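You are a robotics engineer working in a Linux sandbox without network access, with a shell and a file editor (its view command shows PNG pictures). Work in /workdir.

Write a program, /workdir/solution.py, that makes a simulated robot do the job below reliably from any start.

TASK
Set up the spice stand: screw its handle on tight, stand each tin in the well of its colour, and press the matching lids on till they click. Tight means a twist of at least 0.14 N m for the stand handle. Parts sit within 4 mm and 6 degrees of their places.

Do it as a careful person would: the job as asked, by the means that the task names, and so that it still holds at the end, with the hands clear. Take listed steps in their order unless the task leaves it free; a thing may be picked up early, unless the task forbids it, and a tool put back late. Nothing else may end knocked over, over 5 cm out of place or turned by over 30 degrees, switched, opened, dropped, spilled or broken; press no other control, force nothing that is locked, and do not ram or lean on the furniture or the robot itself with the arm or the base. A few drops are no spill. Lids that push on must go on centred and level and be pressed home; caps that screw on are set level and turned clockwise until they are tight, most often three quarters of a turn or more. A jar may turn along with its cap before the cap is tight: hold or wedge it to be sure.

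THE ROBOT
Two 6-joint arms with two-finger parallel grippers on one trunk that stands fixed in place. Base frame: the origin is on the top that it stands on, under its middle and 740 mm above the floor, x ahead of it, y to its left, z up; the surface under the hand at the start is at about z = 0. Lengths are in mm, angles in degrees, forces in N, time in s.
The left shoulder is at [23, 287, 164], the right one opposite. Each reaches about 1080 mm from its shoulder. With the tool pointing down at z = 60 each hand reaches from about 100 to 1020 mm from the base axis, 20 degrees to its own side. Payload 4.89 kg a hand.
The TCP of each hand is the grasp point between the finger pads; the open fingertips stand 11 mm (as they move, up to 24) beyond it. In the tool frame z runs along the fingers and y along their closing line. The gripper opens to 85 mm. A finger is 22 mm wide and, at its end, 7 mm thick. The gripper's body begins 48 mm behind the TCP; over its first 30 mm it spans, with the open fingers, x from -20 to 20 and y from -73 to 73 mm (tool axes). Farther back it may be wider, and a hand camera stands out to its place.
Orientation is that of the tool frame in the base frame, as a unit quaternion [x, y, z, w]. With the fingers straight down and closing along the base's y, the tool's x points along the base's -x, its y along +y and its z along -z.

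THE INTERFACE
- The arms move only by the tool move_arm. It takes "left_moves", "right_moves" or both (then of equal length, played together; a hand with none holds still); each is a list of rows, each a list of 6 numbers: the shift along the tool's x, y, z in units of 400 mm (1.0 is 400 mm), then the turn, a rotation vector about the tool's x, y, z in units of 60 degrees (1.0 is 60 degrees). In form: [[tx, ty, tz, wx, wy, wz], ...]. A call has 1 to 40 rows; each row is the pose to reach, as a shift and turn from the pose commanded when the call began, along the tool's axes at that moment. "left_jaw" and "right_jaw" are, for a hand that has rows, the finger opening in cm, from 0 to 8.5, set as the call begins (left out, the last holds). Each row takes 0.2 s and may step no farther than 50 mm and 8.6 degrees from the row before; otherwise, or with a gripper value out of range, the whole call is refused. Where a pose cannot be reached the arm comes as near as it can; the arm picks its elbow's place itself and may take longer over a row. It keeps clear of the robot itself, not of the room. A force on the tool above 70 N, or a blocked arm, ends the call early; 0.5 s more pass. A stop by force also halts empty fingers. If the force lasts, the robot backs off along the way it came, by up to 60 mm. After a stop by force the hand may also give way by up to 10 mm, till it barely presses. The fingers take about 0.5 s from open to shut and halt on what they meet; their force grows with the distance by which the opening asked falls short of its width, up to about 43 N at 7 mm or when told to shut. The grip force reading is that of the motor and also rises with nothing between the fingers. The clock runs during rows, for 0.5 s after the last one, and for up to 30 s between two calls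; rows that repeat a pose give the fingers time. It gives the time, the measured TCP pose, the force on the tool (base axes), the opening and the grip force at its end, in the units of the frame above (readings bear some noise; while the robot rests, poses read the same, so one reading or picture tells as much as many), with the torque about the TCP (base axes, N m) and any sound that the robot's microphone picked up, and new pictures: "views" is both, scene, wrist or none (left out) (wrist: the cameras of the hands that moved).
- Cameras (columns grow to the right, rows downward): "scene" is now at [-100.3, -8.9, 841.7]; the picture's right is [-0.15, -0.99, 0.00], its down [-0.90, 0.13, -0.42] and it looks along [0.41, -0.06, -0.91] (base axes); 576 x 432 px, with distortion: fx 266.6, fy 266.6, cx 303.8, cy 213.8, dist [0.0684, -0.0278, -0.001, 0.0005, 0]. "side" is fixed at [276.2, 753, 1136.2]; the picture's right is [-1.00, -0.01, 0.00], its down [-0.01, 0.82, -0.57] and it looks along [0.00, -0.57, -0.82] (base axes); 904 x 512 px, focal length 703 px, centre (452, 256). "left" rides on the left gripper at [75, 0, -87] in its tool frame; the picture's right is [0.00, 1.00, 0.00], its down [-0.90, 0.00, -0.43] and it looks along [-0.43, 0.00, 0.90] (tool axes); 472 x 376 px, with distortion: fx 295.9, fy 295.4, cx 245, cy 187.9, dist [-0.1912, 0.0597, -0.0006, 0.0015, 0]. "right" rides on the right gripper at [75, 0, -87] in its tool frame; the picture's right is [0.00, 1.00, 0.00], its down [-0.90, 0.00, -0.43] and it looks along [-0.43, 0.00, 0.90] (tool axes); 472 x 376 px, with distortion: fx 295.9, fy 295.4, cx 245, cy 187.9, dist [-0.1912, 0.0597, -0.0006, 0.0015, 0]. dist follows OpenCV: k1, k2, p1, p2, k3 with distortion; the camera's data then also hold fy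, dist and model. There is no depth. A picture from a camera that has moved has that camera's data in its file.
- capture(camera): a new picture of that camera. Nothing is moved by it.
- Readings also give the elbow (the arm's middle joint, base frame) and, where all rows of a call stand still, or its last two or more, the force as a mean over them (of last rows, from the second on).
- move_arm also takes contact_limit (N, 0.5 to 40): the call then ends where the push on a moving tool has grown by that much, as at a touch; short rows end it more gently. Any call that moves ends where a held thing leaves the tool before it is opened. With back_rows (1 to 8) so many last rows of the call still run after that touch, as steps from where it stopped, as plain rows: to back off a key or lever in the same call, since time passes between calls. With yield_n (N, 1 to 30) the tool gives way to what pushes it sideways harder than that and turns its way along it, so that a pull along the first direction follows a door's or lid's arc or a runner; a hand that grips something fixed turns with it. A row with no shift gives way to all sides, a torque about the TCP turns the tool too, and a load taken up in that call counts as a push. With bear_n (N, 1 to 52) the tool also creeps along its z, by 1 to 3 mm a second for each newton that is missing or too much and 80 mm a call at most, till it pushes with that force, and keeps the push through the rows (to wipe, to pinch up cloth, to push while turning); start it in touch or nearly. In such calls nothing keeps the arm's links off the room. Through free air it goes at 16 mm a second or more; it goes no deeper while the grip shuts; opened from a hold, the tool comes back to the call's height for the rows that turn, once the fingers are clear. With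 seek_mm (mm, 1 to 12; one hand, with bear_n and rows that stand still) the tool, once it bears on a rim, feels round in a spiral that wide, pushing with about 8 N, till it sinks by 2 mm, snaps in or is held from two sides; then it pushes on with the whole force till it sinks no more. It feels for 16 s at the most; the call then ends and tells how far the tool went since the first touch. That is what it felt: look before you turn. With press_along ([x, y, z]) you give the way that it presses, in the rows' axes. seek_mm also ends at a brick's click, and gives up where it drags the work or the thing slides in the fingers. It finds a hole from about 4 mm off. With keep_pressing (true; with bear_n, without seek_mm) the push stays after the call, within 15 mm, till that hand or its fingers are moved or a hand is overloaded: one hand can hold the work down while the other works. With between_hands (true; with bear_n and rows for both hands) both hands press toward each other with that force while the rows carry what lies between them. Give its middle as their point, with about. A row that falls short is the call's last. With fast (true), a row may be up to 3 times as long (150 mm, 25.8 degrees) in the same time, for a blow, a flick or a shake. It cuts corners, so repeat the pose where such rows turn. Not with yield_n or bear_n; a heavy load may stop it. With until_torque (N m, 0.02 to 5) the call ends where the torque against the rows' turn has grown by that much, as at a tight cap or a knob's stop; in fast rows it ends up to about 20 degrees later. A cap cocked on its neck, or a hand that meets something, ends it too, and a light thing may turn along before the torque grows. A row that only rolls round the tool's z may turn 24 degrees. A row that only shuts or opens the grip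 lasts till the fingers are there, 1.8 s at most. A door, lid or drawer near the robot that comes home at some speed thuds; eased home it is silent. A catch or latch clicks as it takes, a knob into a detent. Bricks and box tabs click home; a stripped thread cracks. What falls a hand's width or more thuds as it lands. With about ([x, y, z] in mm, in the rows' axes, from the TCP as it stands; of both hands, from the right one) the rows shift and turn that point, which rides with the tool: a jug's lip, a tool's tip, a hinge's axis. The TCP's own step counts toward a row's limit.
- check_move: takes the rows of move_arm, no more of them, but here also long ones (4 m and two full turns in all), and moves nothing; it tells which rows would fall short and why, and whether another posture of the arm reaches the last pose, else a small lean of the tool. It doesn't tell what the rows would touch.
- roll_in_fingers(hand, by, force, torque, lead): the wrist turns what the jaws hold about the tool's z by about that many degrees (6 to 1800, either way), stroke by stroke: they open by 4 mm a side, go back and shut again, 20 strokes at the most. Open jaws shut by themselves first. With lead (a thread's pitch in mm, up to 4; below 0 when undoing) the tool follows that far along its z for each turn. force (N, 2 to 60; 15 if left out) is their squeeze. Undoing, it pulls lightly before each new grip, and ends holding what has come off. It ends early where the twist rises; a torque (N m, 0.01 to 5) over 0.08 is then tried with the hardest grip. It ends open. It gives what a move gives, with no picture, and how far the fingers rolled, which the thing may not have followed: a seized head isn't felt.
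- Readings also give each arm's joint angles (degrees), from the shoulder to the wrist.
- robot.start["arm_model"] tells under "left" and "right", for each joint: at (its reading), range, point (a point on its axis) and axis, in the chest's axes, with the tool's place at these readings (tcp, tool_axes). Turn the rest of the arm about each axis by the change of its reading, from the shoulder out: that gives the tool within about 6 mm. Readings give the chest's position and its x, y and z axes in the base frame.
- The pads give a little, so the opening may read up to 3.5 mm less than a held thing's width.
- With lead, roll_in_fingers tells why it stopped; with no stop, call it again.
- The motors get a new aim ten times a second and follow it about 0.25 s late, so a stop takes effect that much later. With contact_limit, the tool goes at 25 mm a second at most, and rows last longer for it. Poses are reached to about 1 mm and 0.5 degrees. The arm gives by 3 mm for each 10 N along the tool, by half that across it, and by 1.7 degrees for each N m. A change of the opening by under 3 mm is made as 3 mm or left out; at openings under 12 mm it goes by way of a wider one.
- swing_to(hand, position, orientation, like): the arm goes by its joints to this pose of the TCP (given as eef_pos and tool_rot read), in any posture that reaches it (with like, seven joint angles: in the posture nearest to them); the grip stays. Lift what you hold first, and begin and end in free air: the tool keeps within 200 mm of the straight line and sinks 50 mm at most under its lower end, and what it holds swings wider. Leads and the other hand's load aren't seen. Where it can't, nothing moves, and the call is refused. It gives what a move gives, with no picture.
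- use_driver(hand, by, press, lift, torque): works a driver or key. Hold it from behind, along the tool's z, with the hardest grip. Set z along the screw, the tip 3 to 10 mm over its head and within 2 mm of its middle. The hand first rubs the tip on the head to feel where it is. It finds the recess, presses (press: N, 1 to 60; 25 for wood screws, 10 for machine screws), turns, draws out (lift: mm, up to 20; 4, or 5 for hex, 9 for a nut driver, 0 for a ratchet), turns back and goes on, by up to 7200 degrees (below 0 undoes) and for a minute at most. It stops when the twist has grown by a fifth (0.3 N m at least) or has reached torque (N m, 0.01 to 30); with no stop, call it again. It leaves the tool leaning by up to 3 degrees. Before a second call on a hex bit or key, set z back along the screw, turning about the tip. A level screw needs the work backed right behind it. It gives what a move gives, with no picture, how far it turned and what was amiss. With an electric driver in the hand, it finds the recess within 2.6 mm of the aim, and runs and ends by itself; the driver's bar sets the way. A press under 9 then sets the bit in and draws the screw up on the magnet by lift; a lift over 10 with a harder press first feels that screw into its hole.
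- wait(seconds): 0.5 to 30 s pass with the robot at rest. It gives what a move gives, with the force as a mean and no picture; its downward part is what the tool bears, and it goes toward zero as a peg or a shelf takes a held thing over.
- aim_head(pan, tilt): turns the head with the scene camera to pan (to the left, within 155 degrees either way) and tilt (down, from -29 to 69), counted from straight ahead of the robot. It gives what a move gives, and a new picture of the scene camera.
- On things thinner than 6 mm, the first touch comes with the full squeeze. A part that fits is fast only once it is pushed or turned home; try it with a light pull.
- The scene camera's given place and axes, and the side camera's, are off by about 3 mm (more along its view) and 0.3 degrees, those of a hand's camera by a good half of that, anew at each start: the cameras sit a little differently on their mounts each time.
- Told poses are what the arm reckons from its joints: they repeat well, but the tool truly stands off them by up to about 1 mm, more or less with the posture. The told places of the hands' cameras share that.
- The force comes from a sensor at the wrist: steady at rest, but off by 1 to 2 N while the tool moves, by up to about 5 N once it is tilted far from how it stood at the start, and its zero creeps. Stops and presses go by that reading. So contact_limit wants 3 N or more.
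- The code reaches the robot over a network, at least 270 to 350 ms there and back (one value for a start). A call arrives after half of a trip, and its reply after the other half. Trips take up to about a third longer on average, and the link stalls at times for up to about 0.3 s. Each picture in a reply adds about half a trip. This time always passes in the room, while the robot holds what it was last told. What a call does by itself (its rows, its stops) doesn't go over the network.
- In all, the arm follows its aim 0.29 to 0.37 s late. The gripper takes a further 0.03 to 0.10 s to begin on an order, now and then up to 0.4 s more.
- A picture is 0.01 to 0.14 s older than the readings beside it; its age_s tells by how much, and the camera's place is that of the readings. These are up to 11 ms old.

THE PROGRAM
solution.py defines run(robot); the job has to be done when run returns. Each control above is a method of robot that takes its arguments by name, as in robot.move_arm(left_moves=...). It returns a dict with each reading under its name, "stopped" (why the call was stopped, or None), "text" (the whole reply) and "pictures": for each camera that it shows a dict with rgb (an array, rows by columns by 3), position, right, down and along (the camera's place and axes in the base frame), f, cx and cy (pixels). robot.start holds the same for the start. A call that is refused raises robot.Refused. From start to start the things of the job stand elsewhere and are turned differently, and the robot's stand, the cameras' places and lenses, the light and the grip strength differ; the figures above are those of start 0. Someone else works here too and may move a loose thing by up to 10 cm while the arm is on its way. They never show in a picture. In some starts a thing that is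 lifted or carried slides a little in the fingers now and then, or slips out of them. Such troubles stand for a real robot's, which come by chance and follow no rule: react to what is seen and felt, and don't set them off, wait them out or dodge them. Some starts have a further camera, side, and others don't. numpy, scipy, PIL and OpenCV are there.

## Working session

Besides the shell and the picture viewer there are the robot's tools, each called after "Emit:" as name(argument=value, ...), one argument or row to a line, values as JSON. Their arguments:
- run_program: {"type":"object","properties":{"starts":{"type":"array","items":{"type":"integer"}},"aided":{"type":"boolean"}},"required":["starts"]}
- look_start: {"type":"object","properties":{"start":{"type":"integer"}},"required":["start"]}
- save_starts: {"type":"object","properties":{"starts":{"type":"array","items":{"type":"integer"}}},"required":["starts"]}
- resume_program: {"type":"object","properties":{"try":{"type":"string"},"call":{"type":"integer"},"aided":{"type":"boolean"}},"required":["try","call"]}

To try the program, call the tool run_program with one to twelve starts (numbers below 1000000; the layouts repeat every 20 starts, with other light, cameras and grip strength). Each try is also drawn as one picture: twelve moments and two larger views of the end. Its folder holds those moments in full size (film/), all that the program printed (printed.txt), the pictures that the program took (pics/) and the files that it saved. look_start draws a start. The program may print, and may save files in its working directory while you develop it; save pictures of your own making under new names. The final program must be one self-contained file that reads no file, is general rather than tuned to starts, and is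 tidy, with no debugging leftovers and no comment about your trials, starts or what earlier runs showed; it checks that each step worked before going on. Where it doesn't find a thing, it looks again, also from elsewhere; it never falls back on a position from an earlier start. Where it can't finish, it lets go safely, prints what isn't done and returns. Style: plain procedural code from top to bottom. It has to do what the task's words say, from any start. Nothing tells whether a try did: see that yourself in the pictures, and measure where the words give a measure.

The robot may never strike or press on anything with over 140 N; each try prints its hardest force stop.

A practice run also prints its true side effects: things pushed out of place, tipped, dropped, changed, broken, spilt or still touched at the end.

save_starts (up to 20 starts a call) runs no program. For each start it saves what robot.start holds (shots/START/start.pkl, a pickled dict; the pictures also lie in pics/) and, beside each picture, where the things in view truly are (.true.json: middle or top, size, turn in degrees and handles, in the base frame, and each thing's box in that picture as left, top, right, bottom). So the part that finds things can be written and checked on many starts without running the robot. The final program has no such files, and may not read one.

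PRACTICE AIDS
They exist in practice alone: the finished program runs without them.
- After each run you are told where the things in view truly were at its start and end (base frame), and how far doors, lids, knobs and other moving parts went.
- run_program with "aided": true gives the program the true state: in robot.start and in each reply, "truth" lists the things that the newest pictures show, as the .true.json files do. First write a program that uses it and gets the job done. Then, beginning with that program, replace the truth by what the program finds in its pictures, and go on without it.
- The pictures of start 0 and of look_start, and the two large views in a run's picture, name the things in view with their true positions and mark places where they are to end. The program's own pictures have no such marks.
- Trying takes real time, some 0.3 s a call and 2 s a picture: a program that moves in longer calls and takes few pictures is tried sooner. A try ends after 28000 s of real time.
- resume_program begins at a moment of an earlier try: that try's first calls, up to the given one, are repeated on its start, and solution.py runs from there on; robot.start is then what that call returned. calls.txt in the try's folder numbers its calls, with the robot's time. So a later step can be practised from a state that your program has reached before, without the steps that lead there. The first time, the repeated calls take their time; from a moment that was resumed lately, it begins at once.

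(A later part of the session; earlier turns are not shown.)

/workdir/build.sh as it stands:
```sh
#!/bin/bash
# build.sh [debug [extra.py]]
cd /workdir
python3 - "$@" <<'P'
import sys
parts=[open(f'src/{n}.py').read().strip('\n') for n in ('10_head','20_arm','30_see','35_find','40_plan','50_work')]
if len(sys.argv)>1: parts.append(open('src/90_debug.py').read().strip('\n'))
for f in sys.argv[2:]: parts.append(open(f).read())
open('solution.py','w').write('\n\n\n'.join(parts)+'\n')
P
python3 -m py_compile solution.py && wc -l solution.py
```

```bash
cd /workdir && cat src/35_find.py
```

```text
# ---------------------------------------------------------------- finding things

def grid(xs, ys):
    x, y = np.meshgrid(xs, ys, indexing='ij')
    return np.stack([x, y, 0 * x], -1).reshape(-1, 3).astype(float)


def softened(views, blur):
    """The views with their edges smeared over about so many mm of the table."""
    return [dict(view, edges=cv2.GaussianBlur(view['edges'] * view['clear'][..., None], (0, 0),
                                              blur * view['focal'][0] / view['pose'][2, 3])) for view in views]


def agreement(thing, views, shifts, step, facing=None):
    """For each shift of the thing: the length of its lines that edges bear out, and the length in view.

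    With facing, a direction in the pictures, the lines count as far as they run across it.
    """
    borne, seen = np.zeros((2, len(shifts)))
    for view in views:
        points, across, length = lines_of(thing, view, step)
        pixels = project(view, points)
        nx, ny = unit(project(view, points + across) - pixels).T
        if facing is not None:
            length = length * (nx * facing[0] + ny * facing[1]) ** 2
        if np.abs(shifts).max() < 50:
            pixels = pixels + np.tensordot(shifts, project(view, points + np.eye(3)[:, None]) - pixels, 1)
        else:
            pixels = project(view, points + shifts[:, None])
        clear = sample(view['clear'], pixels) * length
        edges = sample(view['edges'], pixels)
        borne += dot(clear, edges[..., 0] * (nx * nx - ny * ny) + edges[..., 1] * 2 * nx * ny)
        seen += clear.sum(-1)
    return borne, seen


def support(thing, views, facing=None):
    """The share of the thing's lines that edges bear out, and the length of line in view."""
    borne, seen = agreement(thing, views, np.zeros((1, 3)), 3, facing)
    return borne[0] / max(seen[0], 1), seen[0]


def sweep_for(thing, views, shifts, yaws, blur):
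    """The best of these shifts and turns of a thing that stands flat."""
    soft = softened(views, blur)
    scores = [agreement(dict(thing, yaw=yaw), soft, shifts, 4 * blur)[0] for yaw in yaws]
    best, k = np.unravel_index(np.argmax(scores), np.shape(scores))
    return dict(thing, at=thing['at'] + shifts[k], yaw=yaws[best])


def find_flat(thing, views, reach_x, reach_y, yaws):
    """Find the board, the leaflet or the stand within reach of where it is said to be."""
    thing = dict(thing, axis=Z)
    thing = sweep_for(thing, views, grid(np.arange(-reach_x, reach_x + 1, 8), np.arange(-reach_y, reach_y + 1, 8)), yaws, 6)
    near = np.arange(-12, 13, 3)
    thing = sweep_for(thing, views, grid(near, near), thing['yaw'] + np.linspace(-1, 1, 7) * (yaws[1] - yaws[0]), 2.5)
    return fit(thing, views, STANDING)


def rim_points(part):
    ring = heading(np.arange(0, 360, 7.5))
    return apply(pose_of(part), np.vstack([ring * r + Z * h for h, r in OUTLINE[part['kind']]]))


def rest_heights(job, part, shifts):
    """How far the part has to rise at each shift to rest on the table or the board."""
    points = rim_points(part)[::1 if len(shifts) == 1 else 3] + shifts[:, None]
    return (ground(job, points) - points[..., 2]).max(-1)


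def ways_to_lie(kind):
    rings = {'tin': ((0, 360, 360), (18, 360, 45), (90, 180, 15)), 'lid': ((0, 360, 360), (20, 360, 45), (90, 180, 15)),
             'handle': ((0, 360, 360), (90, 360, 10))}[kind]
    return [heading(yaw) * np.sin(np.radians(tilt)) + Z * np.cos(np.radians(tilt))
            for tilt, span, step in rings for yaw in range(0, span, step)]


def levelled(job, part):
    """The part standing or lying level on the ground, whichever it is nearer to."""
    upright = abs(part['axis'][2]) > 0.7
    axis = Z * np.sign(part['axis'][2]) if upright else unit(part['axis'] * [1, 1, 0])
    height = HEIGHT[part['kind']] / 2 if upright else RADIUS[part['kind']] - (part['kind'] == 'handle')
    under = ground(job, middle(part) + 3 * heading(np.arange(0, 360, 90))).max()
    centre = middle(part) * [1, 1, 0] + Z * (under + height)
    return dict(part, at=centre - axis * HEIGHT[part['kind']] / 2, axis=axis)


def leaning(job, part):
    """The part as it would rest partly on the table and partly on the board's edge."""
    if abs(part['axis'][2]) > 0.7:
        gaps = gap_to_board(job['board'], middle(part) + np.array([0 * X, X, Y]))
        tilts = np.radians(np.arange(8, 36, 0.5))
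        foot_beyond = gaps[0] - HEIGHT[part['kind']] / 2 * np.sin(tilts)
        tilt = tilts[np.abs(foot_beyond * np.tan(tilts) + RADIUS[part['kind']] * np.sin(tilts) - BOARD_TOP).argmin()]
        axis = np.sign(part['axis'][2]) * (Z * np.cos(tilt) + unit(np.r_[gaps[1:] - gaps[0], 0]) * np.sin(tilt))
        part = dict(part, at=middle(part) - axis * HEIGHT[part['kind']] / 2, axis=axis)
    return dict(part, at=part['at'] + Z * rest_heights(job, part, np.zeros((1, 3))))


def settle(job, part, views):
    """Fit a loose part: as level, as leaning on the board's edge, or, next to a prop and if clearly seen so, any way."""
    tilted = loose = fit(part, views, LOOSE)
    level = fit(levelled(job, loose), views, STANDING)
    overhang, upright = gap_to_board(job['board'], middle(level)), abs(level['axis'][2]) > 0.7
    sunk = np.clip(rest_heights(job, loose, np.zeros((1, 3)))[0] - 1.5, 0, 5)
    propped = room_at(job, middle(level)[None], part['name'])[0] < max(RADIUS[part['kind']], HEIGHT[part['kind']] / 2) + 6
    choices = [(-0.03 * sunk - 0.3 * (not propped), loose), (0.03 if upright and 5 < overhang < RADIUS[part['kind']] - 5 else 0.15, level)]
    if abs(overhang) < 50:
        for _ in range(3):
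            tilted = fit(leaning(job, tilted), views, (10, 10, 0.01, 1, 1, 1) if upright else RESTING, (3, 2))
        points = rim_points(tilted)
        over = gap_to_board(job['board'], points) < 1
        if points[:, 2].min() < 3 and (points[over, 2] < BOARD_TOP + 3).any() and gap_to_board(job['board'], middle(tilted)) > -3 - 50 * (not upright):
            choices.append((0.15, tilted))
    return max(choices, key=lambda choice: choice[0] + support(choice[1], views)[0])[1]


def try_part(job, name, spot, views, soft):
    """The pose near this spot in which a part of this name, or of this kind, suits the pictures best."""
    kind = kind_of(name)
    near = np.arange(-12, 13) * 3.0 if kind == 'handle' else np.arange(-7, 8) * 3.0
    shifts, guesses = grid(near, near), []
    for axis in ways_to_lie(kind):
        part = {'kind': kind, 'name': name, 'at': spot - axis * HEIGHT[kind] / 2, 'axis': axis}
        part['at'] = part['at'] + Z * rest_heights(job, part, shifts[:1] * 0)[0]
        if abs(gap_to_board(job['board'], spot)) < 70 or level_gap(spot, job['stand']['at']) < STAND_RADIUS + 50:
            shifts[:, 2] = rest_heights(job, part, shifts * [1, 1, 0])
        elif 0.5 < axis[2] < 1:
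            continue
        borne, seen = agreement(part, soft, shifts, 6)
        score = borne - 0.15 * seen
        guesses.append((score.max(), dict(part, at=part['at'] + shifts[score.argmax()])))
    best = [part for _, part in sorted(guesses, key=lambda guess: -guess[0])[:2]]
    if kind == 'handle':
        best += [reversed_part(part) for part in best if part['axis'][2] < 0.5]
    return max((settle(job, part, views) for part in best), key=lambda part: evidence(part, views))


def unlike(rgb, tint):
    """How far a colour lies from a tint, in units of the usual spread; nothing if it wasn't seen."""
    if rgb is None:
        return 0.0
    light = rgb.mean()
    own = np.log(light + 1e-3), (rgb[0] - rgb[1]) / (light + 0.15), (rgb[1] - rgb[2]) / (light + 0.15)
    return np.linalg.norm((np.array(own) - tint) / TINT_SPREAD)


def likeness(part, views):
    """How well the pictures bear out the part in every direction, and the length of its lines in view.

    The handle's brass foot counts too.
    """
    share, seen = support(part, views)
    if share > 0.25:
        share = min(share, *(1.6 * support(part, views, facing)[0] for facing in heading(np.arange(0, 180, 45))))
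    foot = side_colour(part, views, (2, 3.5, 5)) if part['kind'] == 'handle' else None
    return share if foot is None else share + 0.1 * np.clip(2.6 - unlike(foot, BRASS), -1.2, 1), seen


def evidence(part, views):
    share, seen = likeness(part, views)
    return (share - 0.22) * seen


def on_the_table(job, views, known):
    """The views with the leaflet, the stand and the known parts blanked out."""
    leaflet = np.array([(x, y, z) for x, z in ((0, 0), (LEAFLET_LEAN, LEAFLET_TOP), (LEAFLET_DEPTH, 0)) for y in (-LEAFLET_HALF, LEAFLET_HALF)])
    leaflet = apply(pose_of(job['leaflet']), straight_lines(leaflet[[0, 1, 3, 2, 0, 4, 2, 3, 5, 1]], 30)[0])
    stand = job['stand']['at'] + np.vstack([heading(np.arange(0, 360, 10)) * STAND_RADIUS + Z * z for z in (0, 22)])
    views = [clear_of(view, known) for view in views]
    for view in views:
        cover(view, view['clear'], leaflet, 4)
        cover(view, view['clear'], stand, 3)
    return views


def plan_map(job, views, layer, height):
    """The mean over the views of a layer of their pictures, laid out over the table; also the cells' places."""
    cells = job['board']['at'] + grid(np.arange(-360, 340, CELL), np.arange(-760, 760, CELL)).reshape(700 // CELL, -1, 3)
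    total, count = 0, 0
    for view in views:
        pixels = project(view, cells + height * Z)
        clear = sample(view['clear'], pixels) * (angle(view['pose'][:3, 3] - cells, Z) < FLATTEST)
        total, count = total + clear * sample(layer(view).astype(np.float32), pixels), count + clear
    return (total / (count + 0.3)).astype(np.float32), cells


def disc(radius):
    return cv2.getStructuringElement(cv2.MORPH_ELLIPSE, (2 * round(radius / CELL) + 1,) * 2)


def greenness(view):
    rgb = cv2.GaussianBlur(view['rgb'], (0, 0), 1) / view['white']
    return rgb[..., 1] > 1.12 * rgb[..., 0]


def find_cloth(job, views):
    """The napkin, as upright rods to keep clear of."""
    green, cells = plan_map(job, views, greenness, 15)
    area = cv2.morphologyEx(((green > 0.35) & (gap_to_board(job['board'], cells) > 0)).astype(np.uint8), cv2.MORPH_CLOSE, disc(16))
    _, labels, stats, _ = cv2.connectedComponentsWithStats(area)
    area = area * (stats[labels, cv2.CC_STAT_AREA] * CELL ** 2 > 6000)
    depth, rods = cv2.distanceTransform(area, cv2.DIST_L2, 5) * CELL, []
    while depth.max() > 6:
        at, radius = cells.reshape(-1, 3)[depth.argmax()], depth.max()
        rods.append(rod(at, at + Z * min(20 + 1.5 * radius, 80), radius + 2))
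        depth[np.linalg.norm(cells - at, axis=-1) < radius + 8] = 0
    return rods


def busyness(view):
    """How much the edges differ from the grain of the surface around them."""
    clear = view['clear'].astype(np.float32)
    grain = cv2.blur(view['edges'] * clear[..., None], (61, 61)) / (cv2.blur(clear, (61, 61))[..., None] + 1e-3)
    return np.linalg.norm(cv2.GaussianBlur(view['edges'], (0, 0), 1.5) - grain, axis=-1) ** 2


def find_parts(job, views):
    """The parts that lie about, apart from the known ones."""
    views = on_the_table(job, views, job['parts'].values())
    bare = [dict(view, clear=view['clear'].copy()) for view in views]
    for view in bare:
        outline = project(view, lines_of(job['board'], view, 20)[0]).clip(-2000, 2000)
        cv2.polylines(view['clear'], [outline.round().astype(np.int32)], True, 0, int(7000 / view['pose'][2, 3] / 2) + 4)
    busy, cells = plan_map(job, bare, busyness, 20)
    if job['clutter']:
        busy[gap_to_rods(cells + 10 * Z, np.array(job['clutter'])) < 14] = 0
    found, misses = [], 0
    while misses < 10:
        level = cv2.filter2D(busy, -1, disc(32) / disc(32).sum())
        spot = cells.reshape(-1, 3)[level.argmax()]
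        if level.max() < 0.025:
            break
        near = sorted(views, key=lambda view: -glimpse(view, spot))[:4]
        near = near[:1] + [view for view in near[1:] if glimpse(view, spot) > 0]
        soft = softened(near, 1.8)
        part = max((try_part(job, kind, spot, near, soft) for kind in HEIGHT), key=lambda part: evidence(part, near))
        busy[np.linalg.norm(cells - spot, axis=-1) < 22] = 0
        share, seen = likeness(part, near)
        if share > 0.35 and seen > 110 * min(len(views), 2):
            found.append(part)
            busy[gap_to_rods(cells + middle(part)[2] * Z, np.array(part_rods(part))) < 20] = 0
            views = [clear_of(view, [part]) for view in views]
        else:
            misses += 1
    return found


def find_on_stand(job, name, views):
    """Look for a part that has fallen onto the stand. Returns whether it is there."""
    kind, near = kind_of(name), np.arange(-105, 106, 42)
    views = [clear_of(view, [part for part in job['parts'].values() if part['kind'] == kind]) for view in views]
    soft, found = softened(views, 1.8), []
    for spot in job['stand']['at'] * [1, 1, 0] + grid(near, near):
        part = try_part(job, name, spot, views, soft)
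        share, seen = likeness(part, views)
        sunk = rest_heights(job, part, np.zeros((1, 3)))[0]
        rivals = [support(fit(other, views, SEATED), views)[0] for other in job['parts'].values() if level_gap(middle(other), middle(part)) < 15]
        if share > max([0.45] + rivals) and seen > 150 * len(views) and -5 < sunk < 16 and has_colour(part, views):
            found.append(part)
    if found:
        job['parts'][name] = right_way_round(max(found, key=lambda part: evidence(part, views)), views)
    return bool(found)


def glimpse(view, spot):
    """How well the view shows the surroundings of a spot."""
    points = spot + 20 * Z + np.vstack([heading(np.arange(0, 360, 30)) * r for r in (10, 35)])
    return sample(view['clear'], project(view, points)[None]).mean() / np.linalg.norm(spot - view['pose'][:3, 3])


def board_white(job, view):
    """The board's colour in this view, to judge other colours by."""
    points = apply(pose_of(job['board']), grid(np.arange(-140, 141, 14), np.arange(-340, 341, 14)) + BOARD_TOP * Z)
    pixels = project(view, points)[None]
    colours = sample(view['rgb'], pixels)[sample(view['clear'], pixels) > 0]
    colours = colours[(colours.min(-1) > 0.7 * colours.max(-1)) & (colours.max(-1) > 90)]
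    return np.median(colours, 0) if len(colours) > 20 else job['white'][view['hand']]


def unhidden(job, views, part):
    """The views with the known parts blanked out that are nearer to the camera than this one."""
    others = [other for other in job['parts'].values() if np.linalg.norm(middle(other) - middle(part)) > 12]
    return [clear_of(view, [other for other in others if np.linalg.norm(middle(other) - view['pose'][:3, 3])
                            < np.linalg.norm(middle(part) - view['pose'][:3, 3])]) for view in views]


def colour_costs(part, views):
    """For each colour, how unlike it a tin or a lid looks."""
    ends = face_colour(top_of(part), part['axis'], views), face_colour(part['at'], -part['axis'], views)
    if part['kind'] == 'lid':
        paint = next((rgb for rgb in (*ends, side_colour(part, views, (3, 6, 9))) if rgb is not None), None)
        return np.array([unlike(paint, PAINT[colour]) for colour in COLOURS])
    band = side_colour(part, views, (19, 23, 27, 31, 35))
    face = ends[0] if ends[0] is not None else ends[1]
    steel = min(unlike(face, tint) for tint in STEEL) + 1.5
    aslant = max(np.linalg.norm(np.cross(unit(view['pose'][:3, 3] - middle(part)), part['axis'])) for view in views)
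    weight = 0 if band is None else np.clip((aslant - 0.45) * 2.5, 0.2, 0.75)
    return np.array([weight * unlike(band, PAINT[colour]) + (1 - weight) * min(unlike(face, SPICE[colour]), steel) for colour in COLOURS])


def has_colour(part, views):
    if part['kind'] == 'handle':
        return True
    costs = colour_costs(part, views)
    return costs[COLOURS.index(colour_of(part['name']))] < costs.min() + 2


def far_rim(part, view, profile):
    """The colours along a profile of (height, radius) round the far side of the part's top; None if that isn't seen well."""
    pose = pose_of(part)
    eye = (view['pose'][:3, 3] - top_of(part)) @ pose[:3, :3]
    ring = heading(np.degrees(np.arctan2(-eye[1], -eye[0])) + np.arange(-60, 61, 5))
    pixels = project(view, apply(pose, [ring * r + Z * h for h, r in profile]))
    colours = sample(view['rgb'], pixels)[:, sample(view['clear'], pixels).all(0)]
    return colours if colours.shape[1] > 9 and 17 < angle(eye, Z) < 62 and np.linalg.norm(eye) < 260 else None


def hollowness(lid, view):
    """Above 0 if a shaded corner shows inside the lid's top, below 0 if that looks flat."""
    colours = far_rim(lid, view, [(2.5, 14), (2.5, 16), (2.5, 18), (2.5, 20), (2.5, 22), (4.5, 22.4), (6.5, 22.4)])
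    if colours is None:
        return 0.0
    light = np.log(colours.max(-1) + 20)
    light = np.median(light - light.mean(0), 1)
    shade = np.abs(np.diff(light, 2)).sum() + 2 * (np.linspace(light[0], light[-1], len(light)) - light).max()
    return (shade - 0.17) / 0.07


def spiciness(tin, views):
    """Above 0 if the tin's top shows spice, and on a lying tin a shining wall beyond it; below 0 if it shows steel."""
    face = face_colour(top_of(tin), tin['axis'], views)
    score = np.clip(min(unlike(face, tint) for tint in STEEL) - unlike(face, SPICE[colour_of(tin['name'])]), -2.5, 2.5)
    colours = far_rim(tin, views[-1], [(HEIGHT['tin'], r) for r in np.arange(17, 26.5, 1 / 3)])
    if colours is None or abs(tin['axis'][2]) > 0.7:
        return score
    light = cv2.blur(np.log(colours.min(-1) + 15), (3, 1))
    shine = np.sort((light[6:-6] - np.maximum(light[:-12], light[12:])).max(0))[-3]
    return score + np.clip((shine - 0.19) * 15, -2, 2)


def right_way_round(part, views):
    """The part with its top at the right end: a tin's shows spice, a lid's is flat."""
    turned = reversed_part(part)
    if part['kind'] == 'tin':
        return turned if spiciness(turned, views) - spiciness(part, views) > (1.2 if part['axis'][2] > 0.7 else 0.3) else part
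    return turned if part['kind'] == 'lid' and hollowness(part, views[-1]) - hollowness(turned, views[-1]) > 1 else part


def name_parts(job, views, found, names):
    """Enter the found parts under those of the names that suit them best."""
    costs = np.full((len(found), len(names)), 99.0)
    for k, part in enumerate(found):
        mine = unhidden(job, views, part)
        colours = colour_costs(part, mine) if part['kind'] != 'handle' else None
        for j, name in enumerate(names):
            if kind_of(name) == part['kind']:
                costs[k, j] = 0 if colours is None else colours[COLOURS.index(colour_of(name))]
                costs[k, j] += 8 * max(0.5 - likeness(part, mine)[0], 0)
    for k, j in zip(*linear_sum_assignment(np.minimum(costs, 4.5))):
        if costs[k, j] < 4.5:
            job['parts'][names[j]] = right_way_round(dict(found[k], name=names[j]), views)


def missing(job):
    return [name for name in NAMES if name not in job['parts'] and name != job['held']]


def take_stock(job, views):
    """Forget the loose parts that are no longer where they were, and look for those that are missing."""
    for name in sorted(job['parts'].keys() - job['placed']):
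        part = job['parts'][name]
        mine = unhidden(job, views, part)
        share, seen = likeness(part, mine)
        if seen > 120 and share < 0.33:
            nearby = settle(job, part, mine)
            share = likeness(nearby, mine)[0]
            if share > 0.35:
                job['parts'][name] = nearby
            elif share < 0.2:
                job['last'][name] = middle(job['parts'].pop(name))
    if missing(job):
        name_parts(job, views, find_parts(job, views), missing(job))


def name_afresh(job, views):
    """Find the loose parts in views of the whole table, and deal out the names among them and those known before."""
    found = find_parts(job, views) + [job['parts'].pop(name) for name in sorted(job['parts'].keys() - job['placed'])]
    name_parts(job, views, found, missing(job))


def wells_of(job):
    return ['filled well' if colour + ' tin' in job['placed'] else 'well' for colour in COLOURS]


def find_stand(job, views, near, reach):
    """The stand, turned so that its wells, or the tins and lids on them, have the colours that are seen."""
    wells = wells_of(job)
    stand = find_flat({'kind': 'stand', 'at': near, 'wells': wells}, views, reach, reach, np.arange(0, 60 if len(set(wells)) == 1 else 360, 12.0))
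    choices = [dict(stand, yaw=stand['yaw'] + 60 * turns) for turns in range(6)]
    costs = np.zeros(6)
    for colour in COLOURS:
        tin, lid = (colour + ' ' + kind in job['placed'] for kind in ('tin', 'lid'))
        tint = (SPICE if tin and not lid else PAINT)[colour]
        costs += [unlike(face_colour(well(choice, colour) + tin * HEIGHT['tin'] * Z, Z, views), tint) for choice in choices]
    return fit(choices[costs.argmin()], views, STANDING)


def follow_stand(job, stand):
    """Note the stand's new place; what is on it has gone with it."""
    motion = pose_of(stand) @ np.linalg.inv(pose_of(job['stand']))
    job['stand'] = stand
    for name in job['placed']:
        job['parts'][name] = moved(motion, job['parts'][name])


def in_hand(view, part):
    """The pose of a held part, which may have slid or swivelled between the pads."""
    tool, near = view['tool'], np.arange(-15, 15.1, 1.5)
    shifts = grid(near, near)[:, [0, 2, 1]] @ tool[:3, :3].T
    pads = tool @ shift(Z * (fingertip(view['opening']) - 8))
    soft = [dict(view, edges=cv2.GaussianBlur(view['edges'], (0, 0), 1.5))]
    guesses = []
    for swivel in range(-28, 29, 4):
        guess = moved(pads @ turn(Y, swivel) @ np.linalg.inv(pads), part)
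        borne, seen = agreement(guess, soft, shifts, 3)
        score = (borne - 0.1 * seen).reshape(len(near), 3, -1)
        for band in range(3):
            best = shifts.reshape(len(near), 3, -1, 3)[:, band].reshape(-1, 3)[score[:, band].argmax()]
            guesses.append((score[:, band].max(), dict(guess, at=guess['at'] + best)))
    guesses = sorted(guesses, key=lambda guess: -guess[0])[:12]
    choices = [fit(guess, [view], (4, 0.7, 4, 0.3, 4, 0.3), (3, 2, 2), tool) for _, guess in guesses]
    choices.append(fit(part, [view], (2, 1, 0.5, 0.15, 0.2, 0.2), axes=tool))
    worth = [support(choice, [view])[0] - 0.002 * angle(choice['axis'], part['axis']) for choice in choices]
    worth[-1] += 0.06
    return choices[int(np.argmax(worth))]
```

```bash
cd /workdir && ./build.sh debug
```

```text
1903 solution.py
```

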